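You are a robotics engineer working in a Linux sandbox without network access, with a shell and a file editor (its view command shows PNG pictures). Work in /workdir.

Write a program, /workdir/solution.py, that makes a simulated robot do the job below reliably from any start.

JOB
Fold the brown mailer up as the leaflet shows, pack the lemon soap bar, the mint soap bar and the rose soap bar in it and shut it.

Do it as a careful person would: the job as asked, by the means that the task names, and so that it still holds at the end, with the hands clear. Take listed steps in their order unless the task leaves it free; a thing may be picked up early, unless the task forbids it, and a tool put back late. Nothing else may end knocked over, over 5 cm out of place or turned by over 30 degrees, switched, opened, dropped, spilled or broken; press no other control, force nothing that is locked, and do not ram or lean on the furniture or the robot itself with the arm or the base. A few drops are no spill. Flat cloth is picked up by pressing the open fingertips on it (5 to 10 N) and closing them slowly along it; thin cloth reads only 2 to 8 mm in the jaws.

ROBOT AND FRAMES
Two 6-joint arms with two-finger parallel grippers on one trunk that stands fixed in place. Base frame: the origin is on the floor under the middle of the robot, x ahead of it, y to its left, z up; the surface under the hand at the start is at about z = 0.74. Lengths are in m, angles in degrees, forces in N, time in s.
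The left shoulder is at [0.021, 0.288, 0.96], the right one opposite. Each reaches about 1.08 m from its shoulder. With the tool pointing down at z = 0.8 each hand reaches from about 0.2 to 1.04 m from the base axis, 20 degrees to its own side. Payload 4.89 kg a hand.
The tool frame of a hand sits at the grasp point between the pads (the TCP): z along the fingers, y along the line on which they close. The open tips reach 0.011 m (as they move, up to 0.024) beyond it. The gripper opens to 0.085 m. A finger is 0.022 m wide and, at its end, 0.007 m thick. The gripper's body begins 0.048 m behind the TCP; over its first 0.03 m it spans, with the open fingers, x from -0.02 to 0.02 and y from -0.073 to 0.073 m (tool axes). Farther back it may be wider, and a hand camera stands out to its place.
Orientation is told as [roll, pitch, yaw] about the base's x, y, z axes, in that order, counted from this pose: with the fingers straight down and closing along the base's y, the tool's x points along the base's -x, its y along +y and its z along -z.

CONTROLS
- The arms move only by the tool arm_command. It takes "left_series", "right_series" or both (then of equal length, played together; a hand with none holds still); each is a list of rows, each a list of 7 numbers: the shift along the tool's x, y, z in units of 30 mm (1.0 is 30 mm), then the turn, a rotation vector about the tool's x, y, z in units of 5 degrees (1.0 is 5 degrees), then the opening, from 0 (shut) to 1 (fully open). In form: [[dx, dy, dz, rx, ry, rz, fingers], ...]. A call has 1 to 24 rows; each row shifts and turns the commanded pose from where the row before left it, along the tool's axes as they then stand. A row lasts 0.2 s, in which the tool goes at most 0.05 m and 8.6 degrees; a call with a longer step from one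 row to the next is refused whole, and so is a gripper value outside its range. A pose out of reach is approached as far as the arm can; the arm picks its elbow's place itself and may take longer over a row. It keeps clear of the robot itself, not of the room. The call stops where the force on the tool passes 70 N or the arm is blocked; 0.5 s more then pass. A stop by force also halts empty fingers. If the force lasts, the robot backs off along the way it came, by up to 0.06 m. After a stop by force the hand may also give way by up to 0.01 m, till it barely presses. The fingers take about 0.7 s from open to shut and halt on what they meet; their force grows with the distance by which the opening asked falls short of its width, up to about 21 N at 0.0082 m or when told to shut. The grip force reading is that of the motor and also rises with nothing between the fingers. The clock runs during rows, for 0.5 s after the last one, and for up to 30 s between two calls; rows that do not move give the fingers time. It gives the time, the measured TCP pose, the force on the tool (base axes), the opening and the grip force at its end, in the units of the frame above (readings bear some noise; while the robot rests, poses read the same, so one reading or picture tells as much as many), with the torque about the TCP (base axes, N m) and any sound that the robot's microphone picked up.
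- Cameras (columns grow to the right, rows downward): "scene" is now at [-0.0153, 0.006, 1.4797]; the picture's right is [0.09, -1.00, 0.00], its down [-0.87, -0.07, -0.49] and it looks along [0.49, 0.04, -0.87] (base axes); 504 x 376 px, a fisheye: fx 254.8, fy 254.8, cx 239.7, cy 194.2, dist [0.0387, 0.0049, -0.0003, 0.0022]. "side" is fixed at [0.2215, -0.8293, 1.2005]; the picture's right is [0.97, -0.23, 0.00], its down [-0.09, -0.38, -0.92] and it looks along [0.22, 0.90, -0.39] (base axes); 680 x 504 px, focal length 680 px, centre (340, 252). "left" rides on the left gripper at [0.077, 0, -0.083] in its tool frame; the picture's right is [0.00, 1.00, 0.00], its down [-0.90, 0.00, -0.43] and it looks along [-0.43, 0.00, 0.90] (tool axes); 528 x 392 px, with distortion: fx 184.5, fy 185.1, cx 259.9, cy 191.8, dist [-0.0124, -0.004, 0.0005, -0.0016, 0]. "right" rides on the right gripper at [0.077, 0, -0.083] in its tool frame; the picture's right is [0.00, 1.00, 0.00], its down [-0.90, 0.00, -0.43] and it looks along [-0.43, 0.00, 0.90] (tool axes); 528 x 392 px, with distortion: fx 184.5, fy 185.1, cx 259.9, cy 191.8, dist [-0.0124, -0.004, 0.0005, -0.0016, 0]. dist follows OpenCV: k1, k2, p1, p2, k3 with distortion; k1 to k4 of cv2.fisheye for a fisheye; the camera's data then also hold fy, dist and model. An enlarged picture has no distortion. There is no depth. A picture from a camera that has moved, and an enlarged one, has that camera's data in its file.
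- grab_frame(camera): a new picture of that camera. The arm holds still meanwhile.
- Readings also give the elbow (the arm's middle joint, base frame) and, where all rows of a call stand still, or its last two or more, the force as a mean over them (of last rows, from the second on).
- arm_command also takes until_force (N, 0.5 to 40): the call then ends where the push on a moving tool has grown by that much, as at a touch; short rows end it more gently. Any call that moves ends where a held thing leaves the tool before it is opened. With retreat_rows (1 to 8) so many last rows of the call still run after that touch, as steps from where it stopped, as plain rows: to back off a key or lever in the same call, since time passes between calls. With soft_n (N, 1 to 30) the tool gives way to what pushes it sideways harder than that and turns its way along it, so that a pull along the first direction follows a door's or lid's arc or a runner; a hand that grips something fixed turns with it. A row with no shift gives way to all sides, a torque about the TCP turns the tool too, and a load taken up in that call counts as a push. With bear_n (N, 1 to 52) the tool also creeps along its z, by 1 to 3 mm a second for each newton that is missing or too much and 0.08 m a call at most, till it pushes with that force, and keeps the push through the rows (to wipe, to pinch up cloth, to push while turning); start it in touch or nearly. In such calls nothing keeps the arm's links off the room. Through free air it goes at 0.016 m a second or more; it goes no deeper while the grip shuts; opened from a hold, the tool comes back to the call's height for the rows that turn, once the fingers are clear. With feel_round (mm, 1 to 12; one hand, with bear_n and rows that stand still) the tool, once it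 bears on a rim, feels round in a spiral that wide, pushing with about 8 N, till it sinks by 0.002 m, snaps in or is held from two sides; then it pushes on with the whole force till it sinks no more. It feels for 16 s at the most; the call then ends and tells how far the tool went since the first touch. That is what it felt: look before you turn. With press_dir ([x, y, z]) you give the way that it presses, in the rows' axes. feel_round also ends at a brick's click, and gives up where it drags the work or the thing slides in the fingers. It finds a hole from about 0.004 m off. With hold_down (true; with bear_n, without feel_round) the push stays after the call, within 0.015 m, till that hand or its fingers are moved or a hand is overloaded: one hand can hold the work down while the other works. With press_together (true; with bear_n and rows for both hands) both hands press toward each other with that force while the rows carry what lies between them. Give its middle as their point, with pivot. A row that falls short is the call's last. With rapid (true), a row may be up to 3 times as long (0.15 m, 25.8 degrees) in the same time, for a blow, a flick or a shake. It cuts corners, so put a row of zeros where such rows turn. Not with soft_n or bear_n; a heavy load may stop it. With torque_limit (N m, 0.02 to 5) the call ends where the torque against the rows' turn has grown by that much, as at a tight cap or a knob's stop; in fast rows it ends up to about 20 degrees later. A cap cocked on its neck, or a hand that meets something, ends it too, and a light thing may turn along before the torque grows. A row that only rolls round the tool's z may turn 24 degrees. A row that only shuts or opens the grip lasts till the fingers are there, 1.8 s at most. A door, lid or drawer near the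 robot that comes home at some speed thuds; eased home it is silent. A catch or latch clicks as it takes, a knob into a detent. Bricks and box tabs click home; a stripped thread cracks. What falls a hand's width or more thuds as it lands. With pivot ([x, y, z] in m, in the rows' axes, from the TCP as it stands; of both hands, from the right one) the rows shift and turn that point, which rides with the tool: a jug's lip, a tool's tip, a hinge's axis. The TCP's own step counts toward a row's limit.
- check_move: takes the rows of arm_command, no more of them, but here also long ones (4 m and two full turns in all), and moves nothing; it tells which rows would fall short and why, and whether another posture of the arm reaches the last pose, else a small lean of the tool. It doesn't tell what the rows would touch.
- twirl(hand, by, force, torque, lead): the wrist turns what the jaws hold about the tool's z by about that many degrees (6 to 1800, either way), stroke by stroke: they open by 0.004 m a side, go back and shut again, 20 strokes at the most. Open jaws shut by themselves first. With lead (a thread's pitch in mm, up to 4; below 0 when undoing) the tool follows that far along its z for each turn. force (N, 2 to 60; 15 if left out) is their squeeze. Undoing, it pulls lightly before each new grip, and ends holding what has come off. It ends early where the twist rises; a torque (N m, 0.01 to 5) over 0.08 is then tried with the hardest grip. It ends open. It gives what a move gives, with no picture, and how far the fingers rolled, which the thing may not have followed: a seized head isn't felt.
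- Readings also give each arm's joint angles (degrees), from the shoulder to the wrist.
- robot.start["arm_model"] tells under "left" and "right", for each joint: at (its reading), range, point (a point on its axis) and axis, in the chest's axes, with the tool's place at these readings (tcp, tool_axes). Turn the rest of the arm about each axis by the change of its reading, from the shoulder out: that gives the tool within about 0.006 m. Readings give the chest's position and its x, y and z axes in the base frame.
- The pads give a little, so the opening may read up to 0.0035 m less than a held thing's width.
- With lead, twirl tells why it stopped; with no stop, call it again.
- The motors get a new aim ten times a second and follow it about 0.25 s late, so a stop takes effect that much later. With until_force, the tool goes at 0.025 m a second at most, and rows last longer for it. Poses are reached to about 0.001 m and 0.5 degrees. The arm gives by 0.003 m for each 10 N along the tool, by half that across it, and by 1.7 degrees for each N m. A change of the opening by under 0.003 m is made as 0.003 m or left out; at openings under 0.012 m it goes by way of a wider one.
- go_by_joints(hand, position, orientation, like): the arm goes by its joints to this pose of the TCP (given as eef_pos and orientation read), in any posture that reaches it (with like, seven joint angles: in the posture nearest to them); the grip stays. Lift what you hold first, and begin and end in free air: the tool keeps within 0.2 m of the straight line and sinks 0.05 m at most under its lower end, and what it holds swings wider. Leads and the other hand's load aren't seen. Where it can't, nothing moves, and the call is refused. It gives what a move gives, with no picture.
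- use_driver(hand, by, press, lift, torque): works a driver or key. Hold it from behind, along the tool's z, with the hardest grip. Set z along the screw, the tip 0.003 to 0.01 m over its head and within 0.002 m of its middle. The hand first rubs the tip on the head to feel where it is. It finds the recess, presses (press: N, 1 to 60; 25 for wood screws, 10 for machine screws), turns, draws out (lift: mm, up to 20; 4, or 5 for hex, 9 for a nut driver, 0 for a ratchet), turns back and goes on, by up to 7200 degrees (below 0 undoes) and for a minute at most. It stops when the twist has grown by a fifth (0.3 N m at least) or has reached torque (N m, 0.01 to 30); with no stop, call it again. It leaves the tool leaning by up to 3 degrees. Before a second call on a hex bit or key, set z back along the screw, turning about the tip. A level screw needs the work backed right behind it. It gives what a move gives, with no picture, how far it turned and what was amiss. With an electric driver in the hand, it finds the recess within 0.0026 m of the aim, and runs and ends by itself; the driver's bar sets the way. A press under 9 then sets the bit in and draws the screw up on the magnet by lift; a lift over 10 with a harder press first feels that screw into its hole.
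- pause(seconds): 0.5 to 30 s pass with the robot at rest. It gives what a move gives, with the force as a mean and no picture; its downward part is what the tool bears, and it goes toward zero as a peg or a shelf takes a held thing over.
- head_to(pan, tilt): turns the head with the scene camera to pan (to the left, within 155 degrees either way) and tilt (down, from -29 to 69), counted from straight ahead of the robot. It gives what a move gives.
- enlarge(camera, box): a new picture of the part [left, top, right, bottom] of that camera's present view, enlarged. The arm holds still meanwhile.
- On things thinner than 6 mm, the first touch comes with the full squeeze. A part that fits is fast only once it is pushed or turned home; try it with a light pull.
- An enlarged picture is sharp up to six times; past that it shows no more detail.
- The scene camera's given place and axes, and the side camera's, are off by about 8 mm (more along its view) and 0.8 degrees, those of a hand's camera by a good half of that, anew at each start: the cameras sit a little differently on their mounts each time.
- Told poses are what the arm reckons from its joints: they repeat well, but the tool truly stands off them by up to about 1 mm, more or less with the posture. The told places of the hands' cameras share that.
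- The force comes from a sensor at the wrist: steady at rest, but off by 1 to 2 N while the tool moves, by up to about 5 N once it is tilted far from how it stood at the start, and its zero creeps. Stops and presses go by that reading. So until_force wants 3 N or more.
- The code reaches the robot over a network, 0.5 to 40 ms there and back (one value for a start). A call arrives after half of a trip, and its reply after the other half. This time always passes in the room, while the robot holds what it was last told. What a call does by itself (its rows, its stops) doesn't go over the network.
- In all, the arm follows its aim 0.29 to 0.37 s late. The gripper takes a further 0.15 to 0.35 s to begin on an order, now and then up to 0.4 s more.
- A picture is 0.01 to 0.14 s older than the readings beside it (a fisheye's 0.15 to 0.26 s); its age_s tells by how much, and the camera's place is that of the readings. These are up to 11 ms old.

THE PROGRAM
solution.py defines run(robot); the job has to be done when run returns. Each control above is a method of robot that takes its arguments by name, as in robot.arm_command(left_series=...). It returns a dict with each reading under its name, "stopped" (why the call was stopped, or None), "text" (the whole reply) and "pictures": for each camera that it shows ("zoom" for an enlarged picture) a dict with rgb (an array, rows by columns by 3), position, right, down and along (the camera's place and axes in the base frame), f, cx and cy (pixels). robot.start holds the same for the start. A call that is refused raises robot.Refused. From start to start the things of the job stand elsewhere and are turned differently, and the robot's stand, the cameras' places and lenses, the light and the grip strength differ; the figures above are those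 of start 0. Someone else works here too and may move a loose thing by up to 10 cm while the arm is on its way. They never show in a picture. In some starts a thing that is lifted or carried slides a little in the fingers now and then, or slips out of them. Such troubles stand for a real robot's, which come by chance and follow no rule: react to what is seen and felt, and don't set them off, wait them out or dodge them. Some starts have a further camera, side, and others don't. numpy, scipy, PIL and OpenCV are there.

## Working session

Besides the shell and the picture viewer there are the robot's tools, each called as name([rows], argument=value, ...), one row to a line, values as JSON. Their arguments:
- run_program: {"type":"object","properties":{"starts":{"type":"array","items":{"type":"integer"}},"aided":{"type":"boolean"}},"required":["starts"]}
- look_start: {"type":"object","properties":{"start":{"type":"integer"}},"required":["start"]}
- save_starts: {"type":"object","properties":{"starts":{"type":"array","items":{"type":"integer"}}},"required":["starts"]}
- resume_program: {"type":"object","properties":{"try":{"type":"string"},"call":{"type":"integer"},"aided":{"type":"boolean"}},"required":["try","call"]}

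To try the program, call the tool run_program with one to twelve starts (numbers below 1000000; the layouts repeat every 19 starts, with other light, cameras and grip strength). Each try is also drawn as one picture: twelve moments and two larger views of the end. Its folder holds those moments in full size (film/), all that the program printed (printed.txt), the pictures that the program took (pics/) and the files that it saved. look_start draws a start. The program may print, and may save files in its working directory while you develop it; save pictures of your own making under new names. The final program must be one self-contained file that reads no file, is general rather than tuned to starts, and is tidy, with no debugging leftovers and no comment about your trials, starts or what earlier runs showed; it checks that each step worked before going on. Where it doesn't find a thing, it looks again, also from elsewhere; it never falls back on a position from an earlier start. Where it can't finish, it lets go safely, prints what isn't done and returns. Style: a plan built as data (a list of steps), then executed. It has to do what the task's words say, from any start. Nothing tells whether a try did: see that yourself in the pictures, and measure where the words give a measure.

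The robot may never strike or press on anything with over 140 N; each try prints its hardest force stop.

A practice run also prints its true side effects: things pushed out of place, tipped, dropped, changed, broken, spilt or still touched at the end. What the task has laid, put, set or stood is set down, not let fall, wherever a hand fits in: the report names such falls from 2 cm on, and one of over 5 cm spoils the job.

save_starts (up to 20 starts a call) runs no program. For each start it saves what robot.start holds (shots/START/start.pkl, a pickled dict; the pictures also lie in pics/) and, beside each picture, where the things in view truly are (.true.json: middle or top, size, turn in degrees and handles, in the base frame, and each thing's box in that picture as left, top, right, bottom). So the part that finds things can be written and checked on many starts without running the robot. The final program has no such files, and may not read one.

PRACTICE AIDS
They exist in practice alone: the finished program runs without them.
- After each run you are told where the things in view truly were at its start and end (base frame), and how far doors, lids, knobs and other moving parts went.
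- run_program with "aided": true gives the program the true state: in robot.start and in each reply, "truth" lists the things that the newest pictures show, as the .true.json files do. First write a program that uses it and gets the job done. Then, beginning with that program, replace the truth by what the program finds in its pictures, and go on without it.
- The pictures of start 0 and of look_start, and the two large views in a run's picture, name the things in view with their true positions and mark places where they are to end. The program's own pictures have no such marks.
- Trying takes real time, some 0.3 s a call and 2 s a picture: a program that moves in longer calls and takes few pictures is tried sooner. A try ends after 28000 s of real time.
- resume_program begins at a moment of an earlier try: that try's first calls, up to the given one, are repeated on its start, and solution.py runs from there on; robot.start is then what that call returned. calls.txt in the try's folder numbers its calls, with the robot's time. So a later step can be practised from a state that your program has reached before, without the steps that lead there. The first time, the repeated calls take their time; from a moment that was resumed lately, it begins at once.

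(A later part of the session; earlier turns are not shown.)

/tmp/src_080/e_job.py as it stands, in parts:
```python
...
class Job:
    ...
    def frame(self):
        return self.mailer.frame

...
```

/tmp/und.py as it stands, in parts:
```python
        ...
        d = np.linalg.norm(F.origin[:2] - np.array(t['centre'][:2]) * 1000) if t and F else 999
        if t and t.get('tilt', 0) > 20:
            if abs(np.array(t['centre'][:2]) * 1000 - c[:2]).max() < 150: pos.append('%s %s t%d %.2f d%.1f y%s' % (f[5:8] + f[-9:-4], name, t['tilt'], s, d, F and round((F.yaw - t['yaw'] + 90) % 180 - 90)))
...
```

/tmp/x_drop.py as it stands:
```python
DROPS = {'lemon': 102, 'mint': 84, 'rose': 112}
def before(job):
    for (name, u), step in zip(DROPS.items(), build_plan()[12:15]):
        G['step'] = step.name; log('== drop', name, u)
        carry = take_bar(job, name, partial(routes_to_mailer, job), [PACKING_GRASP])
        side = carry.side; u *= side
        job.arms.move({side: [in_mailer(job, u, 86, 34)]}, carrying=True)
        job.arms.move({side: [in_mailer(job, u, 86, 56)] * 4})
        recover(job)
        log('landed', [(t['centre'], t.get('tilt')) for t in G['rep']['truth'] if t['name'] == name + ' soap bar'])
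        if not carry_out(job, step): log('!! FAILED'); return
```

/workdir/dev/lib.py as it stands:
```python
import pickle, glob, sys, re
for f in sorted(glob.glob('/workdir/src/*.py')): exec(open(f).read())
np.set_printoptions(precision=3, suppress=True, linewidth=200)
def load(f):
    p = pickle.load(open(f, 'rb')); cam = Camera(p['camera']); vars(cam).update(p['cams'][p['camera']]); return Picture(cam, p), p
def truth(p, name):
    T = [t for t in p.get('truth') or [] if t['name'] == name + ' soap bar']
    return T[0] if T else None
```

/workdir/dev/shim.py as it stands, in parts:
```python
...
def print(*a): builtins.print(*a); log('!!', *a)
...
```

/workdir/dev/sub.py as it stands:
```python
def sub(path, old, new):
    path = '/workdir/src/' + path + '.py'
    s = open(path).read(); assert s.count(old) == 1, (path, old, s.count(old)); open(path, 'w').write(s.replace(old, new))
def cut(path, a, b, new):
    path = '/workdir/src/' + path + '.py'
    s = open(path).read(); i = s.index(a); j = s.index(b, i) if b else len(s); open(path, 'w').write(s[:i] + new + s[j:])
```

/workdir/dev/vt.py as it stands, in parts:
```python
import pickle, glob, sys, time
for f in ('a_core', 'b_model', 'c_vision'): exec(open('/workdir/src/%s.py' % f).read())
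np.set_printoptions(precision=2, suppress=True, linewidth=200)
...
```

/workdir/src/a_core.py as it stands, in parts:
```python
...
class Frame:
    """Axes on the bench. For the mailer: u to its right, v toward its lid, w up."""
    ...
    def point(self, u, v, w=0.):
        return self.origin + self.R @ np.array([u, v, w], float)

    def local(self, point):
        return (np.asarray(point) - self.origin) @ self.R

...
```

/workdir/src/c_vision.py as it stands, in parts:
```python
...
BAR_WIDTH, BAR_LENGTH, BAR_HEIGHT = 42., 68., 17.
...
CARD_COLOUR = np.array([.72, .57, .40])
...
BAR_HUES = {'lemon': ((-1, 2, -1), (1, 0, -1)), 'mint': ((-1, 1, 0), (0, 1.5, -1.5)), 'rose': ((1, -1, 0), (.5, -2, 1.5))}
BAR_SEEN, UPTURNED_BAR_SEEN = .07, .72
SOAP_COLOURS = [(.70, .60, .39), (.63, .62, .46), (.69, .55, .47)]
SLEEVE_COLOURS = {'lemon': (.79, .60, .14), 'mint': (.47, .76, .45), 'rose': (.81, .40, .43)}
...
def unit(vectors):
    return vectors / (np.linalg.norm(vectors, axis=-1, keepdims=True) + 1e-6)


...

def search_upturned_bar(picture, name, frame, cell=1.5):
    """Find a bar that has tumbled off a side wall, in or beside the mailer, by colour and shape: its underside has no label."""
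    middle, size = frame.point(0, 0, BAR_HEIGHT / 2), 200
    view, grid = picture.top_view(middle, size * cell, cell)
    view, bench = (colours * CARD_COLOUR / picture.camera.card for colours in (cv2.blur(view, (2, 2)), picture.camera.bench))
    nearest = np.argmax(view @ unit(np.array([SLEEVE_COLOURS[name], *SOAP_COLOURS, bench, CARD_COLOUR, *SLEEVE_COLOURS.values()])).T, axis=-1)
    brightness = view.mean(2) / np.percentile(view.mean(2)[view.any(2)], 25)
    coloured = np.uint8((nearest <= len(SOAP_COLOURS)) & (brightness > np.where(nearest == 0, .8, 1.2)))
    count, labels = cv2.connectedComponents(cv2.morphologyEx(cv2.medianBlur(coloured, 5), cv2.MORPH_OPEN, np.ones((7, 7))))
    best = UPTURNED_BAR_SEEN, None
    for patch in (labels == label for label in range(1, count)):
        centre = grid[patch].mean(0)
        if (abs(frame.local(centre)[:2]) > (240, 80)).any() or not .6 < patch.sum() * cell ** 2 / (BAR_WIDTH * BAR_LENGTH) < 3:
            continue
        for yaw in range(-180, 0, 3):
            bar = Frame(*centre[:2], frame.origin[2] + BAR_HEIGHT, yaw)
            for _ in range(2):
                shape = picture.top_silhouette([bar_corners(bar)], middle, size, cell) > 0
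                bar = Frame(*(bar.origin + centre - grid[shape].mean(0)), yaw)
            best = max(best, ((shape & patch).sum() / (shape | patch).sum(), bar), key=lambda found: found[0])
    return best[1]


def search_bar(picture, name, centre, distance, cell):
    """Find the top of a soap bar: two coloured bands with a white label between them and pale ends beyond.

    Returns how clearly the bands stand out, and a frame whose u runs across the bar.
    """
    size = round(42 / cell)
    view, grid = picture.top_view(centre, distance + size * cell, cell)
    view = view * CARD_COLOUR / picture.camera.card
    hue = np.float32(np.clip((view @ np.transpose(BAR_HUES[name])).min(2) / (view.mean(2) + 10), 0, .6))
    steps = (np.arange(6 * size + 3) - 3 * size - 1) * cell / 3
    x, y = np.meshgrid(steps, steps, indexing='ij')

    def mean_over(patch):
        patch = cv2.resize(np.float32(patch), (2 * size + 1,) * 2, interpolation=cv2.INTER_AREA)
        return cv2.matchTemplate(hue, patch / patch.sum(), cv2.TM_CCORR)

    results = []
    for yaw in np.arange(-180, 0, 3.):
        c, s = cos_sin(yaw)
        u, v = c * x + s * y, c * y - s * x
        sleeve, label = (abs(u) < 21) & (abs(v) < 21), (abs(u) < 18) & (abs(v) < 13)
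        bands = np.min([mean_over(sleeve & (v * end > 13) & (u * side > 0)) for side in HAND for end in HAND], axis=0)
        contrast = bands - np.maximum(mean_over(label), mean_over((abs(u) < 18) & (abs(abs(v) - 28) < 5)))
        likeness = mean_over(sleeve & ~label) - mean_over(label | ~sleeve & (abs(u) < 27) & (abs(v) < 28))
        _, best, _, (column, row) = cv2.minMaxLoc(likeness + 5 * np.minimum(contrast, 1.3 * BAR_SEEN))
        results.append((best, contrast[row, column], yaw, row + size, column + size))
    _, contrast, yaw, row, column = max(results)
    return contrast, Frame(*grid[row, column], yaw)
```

```bash
cd /workdir && cut -c1-190 runs/084_start98/log.txt | grep -v "bar .* \(mint\|rose\)" | sed -n 11,60p; ls runs/084_start98/v*.pkl | xargs -n1 basename | tr '\n' ' '
```

```text
 236 l -103.4,4.0,86.7 F -1,-0,-0 w55.9 | lemo(-132,-1,8/-2/t180)
 241 r 221.8,-47.1,209.8 F -1,0,-0 l -415.8,8.7,210.2 F 0,0,-0 | RBE=89
  fit 242 share 0.90 at [447.1 -96.  -84.9] err [-0.4 -1.1 -0.1] l1 tf-2 rlw-0 llw0 0.1s
landed [([0.435, 0.036, 0.748], 180)]
  carry -1 (68.0, -35) yaw -177 [[-133, 1, 36, -177], [-180, 1, 36, -177], [-180, -24, 36, -177], [-195, -25, 36, -177], [-195, -25, 25, -177]] tight 284 0.6s
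 256 l -175.0,3.3,66.4 F -1,1,-2 w85.0 | 
  bar 258 lemon 0.02 at [-74.3  82.9   0.9] err [ 88.  -50.6   3. ]
  carry -1 (68.0, -35) yaw -177 [[-131, 0, 36, -177], [-180, 0, 36, -177], [-180, -24, 36, -177], [-195, -25, 36, -177], [-195, -25, 25, -177]] tight 530 0.1s
 259 l -158.0,1.3,44.3 F -1,1,-2 w85.0 | 
 260 l -132.1,0.9,8.2 F -1,1,-2 w85.0 | 
 261 l -132.9,0.1,9.7 F -1,0,-3 w68.0 | lemo(-135,-0,11/-2/t180)
 262 l -196.4,-25.3,26.9 F -0,1,-3 w68.0 | lemo(-198,-25,28/-2/t180)
 263 l -196.3,-25.2,27.0 F -1,1,-3 w68.0 | 
 264 l -196.2,-25.1,7.8 F -1,0,-3 w68.0 | lemo(-198,-25,10/-2/t180)
  carry -1 (42.0, -10) yaw -87 [[-195, -25, 36, -87], [-195, -25, 36, -87], [-195, -25, 36, -87], [-165, -15, 86, -84]] tight 0 0.0s
 266 l -195.6,-37.0,79.5 F -1,-0,-1 w58.8 | 
  bar 268 lemon 0.05 at [-197.9  -23.7   87.9] 
  carry -1 (42.0, -10) yaw -87 [[-198, -22, 36, -87], [-198, -22, 36, -87], [-198, -24, 36, -87], [-165, -15, 86, -84]] tight 0 0.0s
 269 l -199.4,-30.2,53.2 F -0,1,-1 w58.8 | 
 270 l -199.0,-22.4,9.1 F -0,0,-1 w58.8 | 
 271 l -198.9,-21.7,9.6 F -0,0,-2 w42.0 | 
 272 l -165.3,-14.9,88.1 F -1,-0,-2 w42.0 | lemo(-165,-18,89/-0/t180)
  fit 273 share 0.85 at [447.1 -95.8 -84.9] err [-0.3 -1.1 -0.1] l2 tf-3 rlw-1 llw-1 0.1s
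 274 l -26.0,3.7,87.5 F -1,0,-2 w42.0 | lemo(-26,0,88/-0/t180)
 275 l -25.8,4.4,10.5 F -1,-0,-1 w42.0 | lemo(-26,1,12/-0/t180)
 276 l -26.2,4.0,36.2 F -0,0,-1 w46.7 | 
 277 l -10.5,4.2,37.1 F -0,0,-1 w24.8 | 
 278 l -15.8,4.8,40.8 F -0,0,-1 | lemo(-53,3,11/-4/t180)
  bar 281 lemon 0.05 at [-53.1   0.7  87.9] err [ -1.9   0.2 -88. ]
!! Trouble while trying to pack the lemon soap bar: the lemon bar is not seen in the mailer
  fit 288 share 0.89 at [446.8 -95.9 -84.9] err [-0.8 -0.8 -0.1] l1 tf-2 rlw-0 llw0 0.1s
  bar 300 lemon 0.04 at [-53.    2.7  84.9] err [-0.2  0.1 89. ]
!! Trouble while trying to pack the lemon soap bar: the lemon bar is not seen in the mailer
  fit 307 share 0.89 at [446.9 -95.9 -84.9] err [-0.8 -0.9 -0.1] l1 tf-3 rlw-0 llw0 0.1s
  bar 312 lemon 0.04 at [-53.1   1.7  87.9] err [ -1.1   0.1 -88. ]
!! Trouble while trying to pack the lemon soap bar: the lemon bar is not seen in the mailer
  fit 319 share 0.87 at [447.  -95.9 -84.9] err [-0.9 -1.  -0.1] l1 tf-2 rlw-0 llw0 0.1s
  bar 324 lemon 0.04 at [-53.2  -0.3  87.9] err [ -3.    0.1 -88. ]
!! Trouble while trying to pack the lemon soap bar: the lemon bar is not seen in the mailer
  fit 331 share 0.89 at [446.9 -95.9 -84.9] err [-0.8 -0.9 -0.1] l1 tf-2 rlw-0 llw0 0.1s
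  bar 336 lemon 0.03 at [-52.9   3.7  87.9] err [  0.9   0.1 -88. ]
!! Trouble while trying to pack the lemon soap bar: the lemon bar is not seen in the mailer
 339 r 219.8,-47.3,260.0 F -1,-0,0 | M-0.6,-0.5/0.0
  fit 343 share 0.90 at [447.  -96.  -84.9] err [-0.9 -1.  -0.1] l1 tf-2 rlw-0 llw0 0.1s
  bar 348 lemon 0.04 at [-53.1   1.7  84.9] err [-1.  0. 89.]
!! Trouble while trying to pack the lemon soap bar: the lemon bar is not seen in the mailer
  fit 355 share 0.88 at [446.9 -95.8 -84.9] err [-0.8 -0.9 -0.1] l1 tf-2 rlw-0 llw0 0.1s
  bar 360 lemon 0.04 at [-53.    2.7  87.9] err [ -0.1   0.2 -88. ]
!! Trouble while trying to pack the lemon soap bar: the lemon bar is not seen in the mailer
  fit 367 share 0.90 at [447.  -95.9 -84.9] err [-0.8 -1.  -0.1] l1 tf-2 rlw-0 llw0 0.1s
v227.pkl v230.pkl v242.pkl v243.pkl v244.pkl v246.pkl v247.pkl v250.pkl v254.pkl v258.pkl v268.pkl v273.pkl v281.pkl v288.pkl v289.pkl v290.pkl v292.pkl v293.pkl v296.pkl v300.pkl v307.pkl v308.pkl v309.pkl v312.pkl v319.pkl v320.pkl v321.pkl v324.pkl v331.pkl v332.pkl v333.pkl v336.pkl v343.pkl v344.pkl v345.pkl v348.pkl v355.pkl v356.pkl v357.pkl v360.pkl v367.pkl v368.pkl v369.pkl v372.pkl v379.pkl v380.pkl v381.pkl 
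```

```bash
cd /workdir && cat > /tmp/und2.py <<'EOF'
exec(open('/workdir/dev/lib.py').read())
from PIL import Image
src = ''.join(open(f).read() for f in sorted(glob.glob('/workdir/src/*.py')))
i = src.index('def search_upturned_bar'); exec(src[i:src.index('def search_bar(')].replace('return best[1]', 'return best, view, coloured, nearest, grid').replace('UPTURNED_BAR_SEEN', '.3'))
rows = []
for a in sys.argv[1:]:
    f, name = a.split(':')
    pic, p = load(glob.glob('runs/' + f.replace('/', '*/v') + '.pkl')[0]); t = truth(p, name); F = Frame(*p['mailer'][:4])
    best, view, col, k, grid = search_upturned_bar(pic, name, F)
    c = np.array(t['centre']) * 1000 if t else F.point(-53, 0, 8)
    r, cc = np.unravel_index(np.argmin(np.linalg.norm(grid[..., :2] - c[:2], axis=-1)), grid.shape[:2]); s = np.s_[r - 60:r + 60, cc - 60:cc + 60]
    pal = np.array([(255, 0, 0), (255, 255, 150), (170, 255, 200), (255, 190, 200), (0, 60, 0), (120, 80, 40), (255, 200, 0), (0, 220, 0), (255, 0, 120)])
    print(a, round(best[0], 2), unit(view[r, cc]), view[r, cc].mean() / np.percentile(view.mean(2)[view.any(2)], 25))
    rows.append(np.vstack([np.clip(view[s] / view[s].max() * 255, 0, 255), pal[k[s]], np.dstack([col[s] * 255] * 3)]))
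Image.fromarray(np.uint8(np.hstack(rows))).resize((240 * len(rows), 720), 0).save('/tmp/m.png')
EOF
python3 /tmp/und2.py 084/281:lemon 084/296:lemon 084/300:lemon 084/312:lemon
```

```text
084/281:lemon 0.63 [0.712 0.594 0.375] 1.6820086397935865
084/296:lemon 0.78 [0.705 0.596 0.384] 2.5625984527282153
084/300:lemon 0.63 [0.708 0.597 0.377] 1.689399986055904
084/312:lemon 0.62 [0.706 0.598 0.378] 1.7292819521080458
```

View /tmp/m.png

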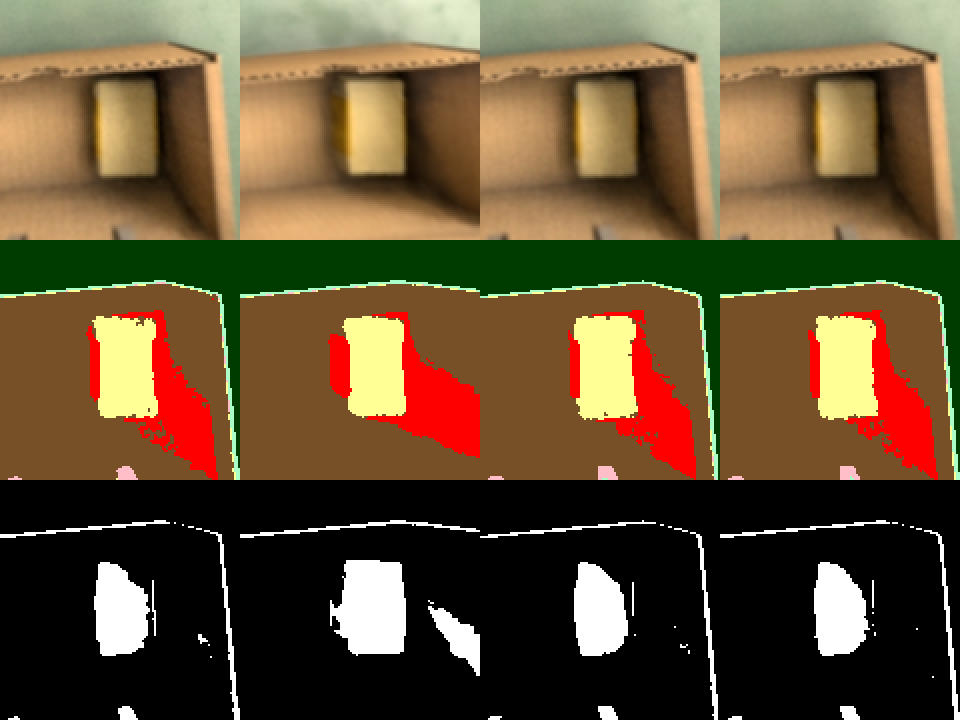

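```bash
cd /workdir && cat > /tmp/p.py <<'EOF'
exec(open('/workdir/dev/sub.py').read())
cut('c_vision', "    coloured = np.uint8((nearest <= len(SOAP_COLOURS))", "        centre = grid[patch].mean(0)\n", '''    best, patches = (UPTURNED_BAR_SEEN, None), []
    for darkest in (.5, .85, 1.2):
        coloured = np.uint8((nearest <= len(SOAP_COLOURS)) & (brightness > np.where(nearest == 0, .8, darkest)))
        count, labels = cv2.connectedComponents(cv2.morphologyEx(cv2.medianBlur(coloured, 5), cv2.MORPH_OPEN, np.ones((7, 7))))
        patches += [labels == label for label in range(1, count)]
    for patch in patches:
''')
EOF
python3 /tmp/p.py; sed -i "s/t.get('tilt', 0) > 20:/t.get('tilt', 0) > 20 and 1:/" /tmp/und.py;  time python3 /tmp/und.py runs/078_* runs/079_* runs/08[1-4]_* | tr '|' '\n' | grep -v "083/v[3-6]" | tr '\n' '|' | cut -c1-3500;  python3 /tmp/und2.py 084/281:lemon 084/296:lemon 084/300:lemon 084/312:lemon 084/268:lemon
```

```text
483|081/v238 lemon t180 0.96 d3.6 y0 | 081/v251 mint t180 0.96 d5.6 y-2 | 081/v264 mint t180 0.94 d5.2 y1 | 081/v264 rose t180 0.90 d2.7 y-3 | 082/v254 lemon t180 0.91 d2.6 y1 | 082/v278 lemon t180 0.95 d1.4 y-2 | 082/v282 lemon t180 0.97 d0.7 y-2 | 082/v293 lemon t180 0.91 d2.5 y1 | 082/v297 lemon t180 0.96 d0.7 y-2 | 082/v308 lemon t180 0.92 d2.4 y1 | 082/v312 lemon t180 0.96 d0.6 y-2 | 082/v323 lemon t180 0.91 d2.5 y1 | 082/v327 lemon t180 0.96 d0.6 y-2 | 083/v254 lemon t180 0.88 d2.2 y3 | 083/v265 lemon t180 0.90 d1.4 y3 | 083/v276 lemon t180 0.90 d1.7 y0 | 083/v287 lemon t180 0.86 d6.3 y3 | 084/v254 lemon t180 0.92 d2.4 y0 | 084/v258 lemon t180 0.96 d1.3 y0 | 084/v281 lemon t180 0.87 d4.7 y2 | 084/v300 lemon t180 0.88 d4.0 y2 | 084/v312 lemon t180 0.88 d4.3 y2 | 084/v324 lemon t180 0.88 d4.2 y2 | 084/v336 lemon t180 0.89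 d5.2 y-1 | 084/v348 lemon t180 0.88 d4.6 y2 | 084/v360 lemon t180 0.89 d4.1 y-1 | 084/v372 lemon t180 0.88 d4.4 y-1|3 false|(0.96, 'mint', '084_start98/v268.pkl', array([-200.,  -23.]), [])|(0.96, 'rose', '084_start98/v268.pkl', array([-200.,  -23.]), [])|(0.95, 'lemon', '084_start98/v268.pkl', array([-199.,  -23.]), [])|(0.66, 'lemon', '078_start110/v284.pkl', array([131.,  74.]), [])|(0.66, 'rose', '078_start110/v284.pkl', array([131.,  74.]), [])|(0.65, 'rose', '078_start98/v259.pkl', array([153.,  77.]), [])|(0.64, 'rose', '078_start110/v297.pkl', array([145.,  72.]), [])|(0.59, 'lemon', '079_start108/v075.pkl', array([160.,  27.]), [])|
084/281:lemon 0.87 [0.712 0.594 0.375] 1.6820086397935865
084/296:lemon 0.81 [0.705 0.596 0.384] 2.5625984527282153
084/300:lemon 0.88 [0.708 0.597 0.377] 1.689399986055904
084/312:lemon 0.88 [0.706 0.598 0.378] 1.7292819521080458
084/268:lemon 0.95 [0.728 0.568 0.384] 2.0786315933247015
real	0m55.535s
user	0m53.546s
sys	0m2.885s
```

```bash
cd /workdir && sed -i 's/BAR_SEEN, UPTURNED_BAR_SEEN = .07, .72/BAR_SEEN, UPTURNED_BAR_SEEN = .07, .76/' src/c_vision.py && dev/build resume=runs/078_start98/s12.pkl extra=/tmp/x_drop.py last=12 && wc -l solution.py
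```

```text
resume at call 225
1617 solution.py
```

resume_program(try="078_start98", call=225, aided=true)

```text
start 98: the program ran to its end; ended at 718 s after 150 calls; force stops 0; side effects: parcel mint was dropped, not set down; parcel rose was dropped, not set down; mint soap bar was let fall 7 cm into its place; rose soap bar was let fall 7 cm into its place; picture: runs/085_start98/film.png
truly, at the start (base frame, m): brown mailer middle [0.451, -0.13, 0.741], turned -90.0 degrees; lemon soap bar middle [0.67, 0.091, 0.748], turned -22.0 degrees; brown mailer inside top [0.455, -0.13, 0.743], turned -90.0 degrees; mint soap bar middle [0.567, -0.361, 0.748], turned -87.0 degrees; rose soap bar middle [0.735, -0.271, 0.748], turned 158.0 degrees; filter housing middle [0.575, -0.453, 0.789], turned -90.0 degrees; filter housing middle [0.485, -0.453, 0.789], turned -90.0 degrees; carbon cartridge middle [0.5, -0.535, 0.783], turned -90.0 degrees; mineral cartridge middle [0.58, -0.535, 0.783], turned -90.0 degrees; filter housing middle [0.665, -0.453, 0.789], turned -90.0 degrees; silt cartridge middle [0.66, -0.535, 0.783], turned -90.0 degrees; red ringed valve middle [0.55, 0.28, 0.774], turned -90.0 degrees; blue button middle [0.62, 0.28, 0.747], turned -90.0 degrees; brown mailer left lid wing middle [0.614, -0.024, 0.741], turned to 0.0 degrees (shut 90.0, open 0.0); brown mailer right inner wall middle [0.452, -0.324, 0.741], turned to -0.0 degrees (shut 90.0, open 0.0); brown mailer left back ear middle [0.532, -0.017, 0.741], turned to 0.0 degrees (shut 90.0, open 0.0)
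truly, at the end (base frame, m): brown mailer middle [0.446, -0.095, 0.741], turned -85.0 degrees; lemon soap bar middle [0.445, -0.042, 0.751], turned 92.0 degrees; brown mailer inside top [0.45, -0.095, 0.743], turned -85.0 degrees; mint soap bar middle [0.455, -0.148, 0.751], turned 98.0 degrees; rose soap bar middle [0.462, -0.212, 0.761], turned -81.0 degrees; brown mailer right lid wing middle [0.508, -0.195, 0.854], turned to 0.2 degrees (shut 90.0, open 0.0); brown mailer right wall top middle [0.454, -0.185, 0.804], turned to 92.9 degrees (shut 90.0, open 0.0); valve collar middle [0.455, 0.385, 0.754], turned -90.0 degrees; filter housing middle [0.485, -0.453, 0.789], turned -90.0 degrees; spout ring middle [0.467, 0.305, 0.746], turned -90.0 degrees; brown mailer right outer wall middle [0.454, -0.189, 0.773], turned to 89.6 degrees (shut 90.0, open 0.0); brown mailer tuck flap middle [0.499, -0.091, 0.932], turned to -1.4 degrees (shut 90.0, open 0.0); brown mailer right inner wall middle [0.454, -0.182, 0.774], turned to 86.4 degrees (shut 90.0, open 0.0); blue ringed valve middle [0.55, 0.338, 0.774], turned -90.0 degrees; brown mailer right back ear middle [0.483, -0.183, 0.772], turned to 89.5 degrees (shut 90.0, open 0.0); red ringed valve middle [0.55, 0.28, 0.774], turned -90.0 degrees
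truly, parts that move: brown mailer left lid wing turns from 90 (shut) to 0 (open) degrees: 0 at the start, 0 to 0.5 on the way, 0.5 at the end; brown mailer right inner wall turns from 90 (shut) to 0 (open) degrees: -0 at the start, -0 to 86.4 on the way, 86.4 at the end; brown mailer left back ear turns from 90 (shut) to 0 (open) degrees: 0 at the start, 0 to 0 on the way, 0 at the end; brown mailer right lid wing turns from 90 (shut) to 0 (open) degrees: 0.2 at the start, 0.2 to 0.2 on the way, 0.2 at the end; brown mailer right wall top turns from 90 (shut) to 0 (open) degrees: 93.1 at the start, 92.9 to 93.1 on the way, 92.9 at the end; brown mailer right outer wall turns from 90 (shut) to 0 (open) degrees: 89.6 at the start, 89.6 to 89.6 on the way, 89.6 at the end; brown mailer tuck flap turns from 90 (shut) to 0 (open) degrees: -1.4 at the start, -1.4 to -1.4 on the way, -1.4 at the end; brown mailer right back ear turns from 90 (shut) to 0 (open) degrees: 89.4 at the start, 89.4 to 89.5 on the way, 89.5 at the end
```

```bash
cd /workdir && cut -c1-170 runs/085_start98/log.txt | sed -n '/drop mint/,$p' | grep -v "^  fit" | tail -42; ls runs/085_start98/v*.pkl | xargs -n1 basename | tr '\n' ' '
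```

```text
== drop mint 84
  carry 1 (42.0, -10) yaw -87 [[273, 97, 36, -87], [220, 97, 36, -87], [219, -24, 36, -87], [165, -14, 86, -84]] tight 264 0.1s
 284 r 273.3,84.6,78.6 F -1,1,0 w59.2 | 
  bar 286 mint 0.36 at [273.7  97.2  -2.1] err [1.  1.1 0. ]
  carry 1 (42.0, -10) yaw -87 [[273, 97, 36, -87], [220, 97, 36, -87], [219, -24, 36, -87], [165, -14, 86, -84]] tight 264 0.1s
 287 r 273.3,89.6,51.5 F -1,0,0 w59.2 | 
 288 r 273.7,97.6,7.5 F -1,0,-0 w59.2 | 
 289 r 273.8,96.9,8.1 F -1,0,-1 w42.0 | 
 290 r 165.1,-15.6,87.0 F -0,0,-1 w42.0 | mint(165,-18,89/-0)
 291 r 83.4,3.4,86.3 F -1,1,-1 w42.0 | mint(83,2,88/-0)
 292 r 83.5,4.1,85.6 F -1,1,-0 w55.9 | mint(44,2,11/-0/t180)
  bar 300 rose 0.28 at [198.8 270.4  63.9] err [-1.   1.1  1. ]
landed [([0.453, -0.139, 0.751], 180)]
  bar 303 rose 0.27 at [198.8 270.4  63.9] err [-1.   1.1  1. ]
 309 r 16.1,3.6,39.9 F -1,0,-1 | mint(53,3,11/3/t180)
  bar 312 mint -0.00 at [ 10.5 -17.   54.9] err [-24.   40.1  52. ]
== drop rose 112
  carry 1 (42.0, -10) yaw -21 [[198, 270, 36, -21], [220, 270, 36, -84], [220, -25, 36, -84], [165, -15, 86, -84]] tight 0 0.0s
 315 r 210.0,264.8,78.9 F -1,0,0 w59.7 | M-1.0,-0.9/-0.1
  bar 317 rose 0.30 at [198.9 271.4  63.9] err [0.  1.1 1. ]
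  carry 1 (42.0, -10) yaw -21 [[198, 271, 36, -21], [220, 271, 36, -84], [220, -25, 36, -84], [165, -15, 86, -84]] tight 0 0.0s
 318 r 205.6,267.6,52.2 F -1,-0,-0 w59.7 | 
 319 r 198.7,271.4,7.6 F -1,-0,-0 w59.7 | 
 320 r 199.3,271.7,8.3 F -1,-0,-0 w42.0 | 
 321 r 164.4,-14.9,86.9 F -1,0,-1 w42.0 | rose(164,-17,88/-0)
 322 r 112.4,4.4,87.1 F -1,0,-1 w42.0 | rose(112,2,89/-0)
 323 r 112.1,4.4,86.1 F -1,0,-0 w55.9 | rose(117,5,21/4/t90)
landed [([0.462, -0.212, 0.761], 90)]
 335 r 139.8,-28.6,160.8 F -1,-0,-0 | M-0.0,-1.1/-0.1
  bar 373 rose -0.00 at [-58.2 -21.9  -5.1] err [-42.  172.7  -9. ]
ALL BW=89 FW=91 LFE=90 LIW=88 LOW=90 LWT=92 RBE=89 RIW=86 ROW=90 RWT=93
END 718.2
v227.pkl v230.pkl v242.pkl v243.pkl v244.pkl v246.pkl v247.pkl v250.pkl v254.pkl v258.pkl v268.pkl v273.pkl v281.pkl v286.pkl v298.pkl v299.pkl v300.pkl v302.pkl v303.pkl v306.pkl v312.pkl v317.pkl v329.pkl v330.pkl v331.pkl v333.pkl v334.pkl v337.pkl v341.pkl v345.pkl v349.pkl v353.pkl v357.pkl v361.pkl v365.pkl v369.pkl v373.pkl 
```

```bash
cd /workdir && cat > /tmp/und3.py <<'EOF'
src = ''.join(open(f).read() for f in sorted(__import__('glob').glob('/workdir/src/*.py')))
exec(open('/workdir/dev/lib.py').read())
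i = src.index('def search_upturned_bar'); exec(src[i:src.index('def search_bar(')].replace('return best[1]', 'return best').replace('.sum(), bar)', '.sum(), bar, unit(np.median(view[patch], 0)), unit(view[patch].mean(0)))'))
for f in sorted(sum([glob.glob(a + '/v*.pkl') for a in sys.argv[1:]], [])):
    pic, p = load(f)
    if '082' in f and int(f[-7:-4]) > 300 or '083' in f and int(f[-7:-4]) > 290 or '084' in f and int(f[-7:-4]) > 312: continue
    if pic.camera.card is None or p['camera'] == 'scene': continue
    for name in BAR_HUES:
        t = truth(p, name)
        if not t or t.get('tilt', 0) < 120: continue
        b = search_upturned_bar(pic, name, Frame(*p['mailer'][:4]))
        if b[1] and np.linalg.norm(b[1].origin[:2] - np.array(t['centre'][:2]) * 1000) < 15: print(f[5:8], f[-7:-4], name, round(b[0], 2), b[2], np.linalg.norm(unit(np.array(SOAP_COLOURS)) - b[2], axis=1), b[3],  np.linalg.norm(unit(np.array(SOAP_COLOURS)) - b[3], axis=1))
EOF
python3 /tmp/und3.py runs/079_* runs/08[1-5]_*
```

```text
081 238 lemon 0.96 [0.687 0.601 0.409] [0.023 0.079 0.079] [0.685 0.604 0.407] [0.023 0.079 0.083]
081 251 mint 0.96 [0.483 0.742 0.464] [0.27  0.191 0.283] [0.56  0.687 0.463] [0.18  0.097 0.189]
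081 264 mint 0.94 [0.487 0.738 0.466] [0.265 0.186 0.277] [0.564 0.683 0.465] [0.176 0.092 0.184]
081 264 rose 0.9 [0.692 0.555 0.461] [0.084 0.09  0.011] [0.695 0.552 0.46 ] [0.085 0.094 0.011]
082 254 lemon 0.91 [0.681 0.604 0.414] [0.031 0.07  0.078] [0.678 0.607 0.414] [0.033 0.068 0.081]
082 270 lemon 0.93 [0.681 0.604 0.414] [0.031 0.07  0.078] [0.68  0.607 0.411] [0.03  0.071 0.083]
082 278 lemon 0.95 [0.681 0.604 0.413] [0.03  0.072 0.08 ] [0.683 0.606 0.408] [0.025 0.076 0.085]
082 282 lemon 0.97 [0.704 0.596 0.385] [0.008 0.109 0.098] [0.707 0.605 0.366] [0.025 0.122 0.119]
082 293 lemon 0.91 [0.682 0.604 0.412] [0.029 0.072 0.08 ] [0.68  0.607 0.412] [0.031 0.07  0.082]
082 297 lemon 0.96 [0.706 0.595 0.384] [0.009 0.11  0.098] [0.708 0.605 0.365] [0.027 0.124 0.12 ]
083 254 lemon 0.88 [0.686 0.606 0.403] [0.02  0.081 0.087] [0.683 0.61  0.402] [0.023 0.079 0.09 ]
083 265 lemon 0.9 [0.69  0.603 0.4  ] [0.015 0.086 0.088] [0.685 0.61  0.399] [0.02  0.083 0.093]
083 276 lemon 0.9 [0.689 0.604 0.401] [0.016 0.085 0.088] [0.687 0.61  0.396] [0.018 0.086 0.095]
083 287 lemon 0.86 [0.683 0.604 0.41 ] [0.026 0.075 0.081] [0.684 0.609 0.401] [0.021 0.081 0.091]
084 254 lemon 0.92 [0.681 0.604 0.414] [0.031 0.071 0.078] [0.679 0.607 0.414] [0.032 0.069 0.081]
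084 258 lemon 0.96 [0.706 0.595 0.385] [0.009 0.11  0.098] [0.707 0.604 0.367] [0.024 0.122 0.117]
084 281 lemon 0.87 [0.723 0.593 0.354] [0.043 0.143 0.128] [0.721 0.594 0.356] [0.04  0.141 0.126]
084 296 lemon 0.81 [0.718 0.594 0.361] [0.034 0.135 0.121] [0.723 0.595 0.35 ] [0.046 0.146 0.132]
084 300 lemon 0.88 [0.725 0.591 0.354] [0.045 0.146 0.128] [0.721 0.594 0.358] [0.039 0.14  0.125]
084 312 lemon 0.88 [0.724 0.594 0.35 ] [0.047 0.147 0.132] [0.721 0.594 0.356] [0.04  0.141 0.126]
085 254 lemon 0.92 [0.681 0.604 0.414] [0.031 0.071 0.078] [0.679 0.607 0.413] [0.032 0.069 0.081]
085 258 lemon 0.96 [0.706 0.596 0.384] [0.009 0.11  0.099] [0.709 0.603 0.365] [0.027 0.125 0.12 ]
085 281 lemon 0.86 [0.722 0.595 0.353] [0.043 0.143 0.129] [0.721 0.594 0.356] [0.041 0.141 0.126]
085 306 lemon 0.81 [0.719 0.595 0.358] [0.037 0.138 0.124] [0.723 0.596 0.35 ] [0.046 0.146 0.132]
085 306 mint 0.94 [0.487 0.74  0.464] [0.265 0.187 0.278] [0.566 0.683 0.461] [0.173 0.09  0.182]
085 312 lemon 0.87 [0.717 0.592 0.368] [0.029 0.13  0.114] [0.72  0.594 0.36 ] [0.036 0.137 0.122]
085 312 mint 0.96 [0.488 0.742 0.46 ] [0.265 0.188 0.279] [0.56  0.689 0.46 ] [0.18  0.098 0.191]
085 337 lemon 0.79 [0.72  0.595 0.359] [0.037 0.138 0.123] [0.723 0.596 0.351] [0.046 0.146 0.132]
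085 337 mint 0.92 [0.526 0.719 0.455] [0.221 0.144 0.236] [0.574 0.678 0.46 ] [0.164 0.081 0.173]
085 341 lemon 0.78 [0.726 0.596 0.344] [0.053 0.153 0.139] [0.724 0.596 0.347] [0.05  0.15  0.136]
085 341 mint 0.94 [0.502 0.734 0.458] [0.248 0.172 0.263] [0.566 0.687 0.455] [0.172 0.093 0.185]
085 365 mint 0.93 [0.51  0.729 0.456] [0.24  0.163 0.255] [0.565 0.688 0.456] [0.174 0.094 0.186]
085 369 lemon 0.9 [0.717 0.592 0.367] [0.03  0.131 0.115] [0.721 0.594 0.357] [0.04  0.14  0.125]
085 369 mint 0.96 [0.493 0.74  0.458] [0.259 0.183 0.274] [0.564 0.686 0.461] [0.176 0.093 0.185]
085 373 lemon 0.87 [0.716 0.593 0.367] [0.029 0.129 0.114] [0.72  0.594 0.36 ] [0.036 0.137 0.122]
085 373 mint 0.97 [0.487 0.742 0.461] [0.265 0.188 0.279] [0.559 0.69  0.46 ] [0.181 0.1   0.192]
```

```bash
cd /workdir && cat > /tmp/p.py <<'EOF'
exec(open('/workdir/dev/sub.py').read())
sub('c_vision', "SOAP_COLOURS = [(.70, .60, .39), (.63, .62, .46), (.69, .55, .47)]", "SOAP_COLOURS = {'lemon': (.70, .60, .39), 'mint': (.63, .62, .46), 'rose': (.69, .55, .47)}")
cut('c_vision', "    nearest = np.argmax(view @ unit(np.array([SLEEVE", "    brightness = view.mean(2) /", '''    palette = unit(np.array([SLEEVE_COLOURS[name], *SOAP_COLOURS.values(), bench, CARD_COLOUR, *SLEEVE_COLOURS.values()]))
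    nearest = np.argmax(view @ palette.T, axis=-1)
''')
cut('c_vision', "        centre = grid[patch].mean(0)\n", "        for yaw in range(-180, 0, 3):\n            bar = Frame(*centre", '''        centre, area = grid[patch].mean(0), patch.sum() * cell ** 2 / (BAR_WIDTH * BAR_LENGTH)
        kind = max(SOAP_COLOURS, key=lambda soap: unit(np.array(SOAP_COLOURS[soap])) @ view[patch].mean(0))
        if kind != name or not .6 < area < 3 or (abs(frame.local(centre)[:2]) > (240, 80)).any():
            continue
''')
EOF
python3 /tmp/p.py; sed -n '/^def search_upturned_bar/,/^def search_bar/p' src/c_vision.py; python3 /tmp/und.py runs/08[1-5]_* | tr '|' '\n' | grep -v "083/v[3-6]" | tr '\n' '|' | cut -c1-2200
```

```text
def search_upturned_bar(picture, name, frame, cell=1.5):
    """Find a bar that has tumbled off a side wall, in or beside the mailer, by colour and shape: its underside has no label."""
    middle, size = frame.point(0, 0, BAR_HEIGHT / 2), 200
    view, grid = picture.top_view(middle, size * cell, cell)
    view, bench = (colours * CARD_COLOUR / picture.camera.card for colours in (cv2.blur(view, (2, 2)), picture.camera.bench))
    palette = unit(np.array([SLEEVE_COLOURS[name], *SOAP_COLOURS.values(), bench, CARD_COLOUR, *SLEEVE_COLOURS.values()]))
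    nearest = np.argmax(view @ palette.T, axis=-1)
    brightness = view.mean(2) / np.percentile(view.mean(2)[view.any(2)], 25)
    best, patches = (UPTURNED_BAR_SEEN, None), []
    for darkest in (.5, .85, 1.2):
        coloured = np.uint8((nearest <= len(SOAP_COLOURS)) & (brightness > np.where(nearest == 0, .8, darkest)))
        count, labels = cv2.connectedComponents(cv2.morphologyEx(cv2.medianBlur(coloured, 5), cv2.MORPH_OPEN, np.ones((7, 7))))
        patches += [labels == label for label in range(1, count)]
    for patch in patches:
        centre, area = grid[patch].mean(0), patch.sum() * cell ** 2 / (BAR_WIDTH * BAR_LENGTH)
        kind = max(SOAP_COLOURS, key=lambda soap: unit(np.array(SOAP_COLOURS[soap])) @ view[patch].mean(0))
        if kind != name or not .6 < area < 3 or (abs(frame.local(centre)[:2]) > (240, 80)).any():
            continue
        for yaw in range(-180, 0, 3):
            bar = Frame(*centre[:2], frame.origin[2] + BAR_HEIGHT, yaw)
            for _ in range(2):
                shape = picture.top_silhouette([bar_corners(bar)], middle, size, cell) > 0
                bar = Frame(*(bar.origin + centre - grid[shape].mean(0)), yaw)
            best = max(best, ((shape & patch).sum() / (shape | patch).sum(), bar), key=lambda found: found[0])
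    return best[1]


def search_bar(picture, name, centre, distance, cell):
372|081/v238 lemon t180 0.96 d3.6 y0 | 081/v251 mint t180 0.96 d5.6 y-2 | 081/v264 mint t180 0.94 d5.2 y1 | 081/v264 rose t180 0.90 d2.7 y-3 | 082/v254 lemon t180 0.91 d2.6 y1 | 082/v278 lemon t180 0.95 d1.4 y-2 | 082/v282 lemon t180 0.97 d0.7 y-2 | 082/v293 lemon t180 0.91 d2.5 y1 | 082/v297 lemon t180 0.96 d0.7 y-2 | 082/v308 lemon t180 0.92 d2.4 y1 | 082/v312 lemon t180 0.96 d0.6 y-2 | 082/v323 lemon t180 0.91 d2.5 y1 | 082/v327 lemon t180 0.96 d0.6 y-2 | 083/v254 lemon t180 0.88 d2.2 y3 | 083/v265 lemon t180 0.90 d1.4 y3 | 083/v276 lemon t180 0.90 d1.7 y0 | 083/v287 lemon t180 0.86 d6.3 y3 | 084/v254 lemon t180 0.92 d2.4 y0 | 084/v258 lemon t180 0.96 d1.3 y0 | 084/v281 lemon t180 0.87 d4.7 y2 | 084/v300 lemon t180 0.88 d4.0 y2 | 084/v312 lemon t180 0.88 d4.3 y2 | 084/v324 lemon t180 0.88 d4.2 y2 | 084/v336 lemon t180 0.89 d5.2 y-1 | 084/v348 lemon t180 0.88 d4.6 y2 | 084/v360 lemon t180 0.89 d4.1 y-1 | 084/v372 lemon t180 0.88 d4.4 y-1 | 085/v254 lemon t180 0.92 d3.0 y1 | 085/v258 lemon t180 0.96 d1.0 y-2 | 085/v281 lemon t180 0.86 d5.4 y4 | 085/v306 mint t180 0.94 d6.6 y1 | 085/v312 lemon t180 0.87 d5.1 y4 | 085/v312 mint t180 0.96 d3.9 y1 | 085/v337 mint t180 0.92 d6.6 y1 | 085/v337 rose t90 0.47 d55.8 y-12 | 085/v341 lemon t180 0.78 d7.3 y-8 | 085/v361 rose t90 0.62 d11.0 y18 | 085/v369 lemon t180 0.90 d3.5 y-2 | 085/v369 mint t180 0.96 d4.1 y1 | 085/v369 rose t90 0.56 d58.0 y0 | 085/v373 lemon t180 0.87 d4.9 y-2 | 085/v373 mint t180 0.97 d4.0 y1 | 085/v373 rose t90 0.40 d999.0 yNone|2 false|(0.95, 'lemon', '084_start98/v268.pkl', array([-199.,  -23.]), [])|(0.94, 'lemon', '085_start98/v268.pkl', array([-198.,  -22.]), [])|(0.64, 'mint', '083_start98/v565.pkl', array([67., 81.]), [])|(0.64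, 'mint', '083_start98/v626.pkl', array([79., 81.]), [])|(0.63, 'mint', '083_start98/v504.pkl', array([71., 82.]), [])|(0.62, 'mint', '083_start98/v287.pkl', array([68., 77.]), [])|(0.58, 'mint', '084_start98/v372.pkl', array([153.,  74.]), [])|(0.57, 'mint', '083_start98/v576.pkl', array([68., 81.]), [])|
```

```bash
cd /workdir && dev/build final && wc -l solution.py && python3 -m pyflakes solution.py 2>&1 | head; python3 -c "import ast;ast.parse(open('/workdir/solution.py').read())"; cp solution.py /tmp/solution_086.py; rm -rf /tmp/src_086; cp -r src /tmp/src_086
```

```text
1495 solution.py
python3.13: No module named pyflakes
```

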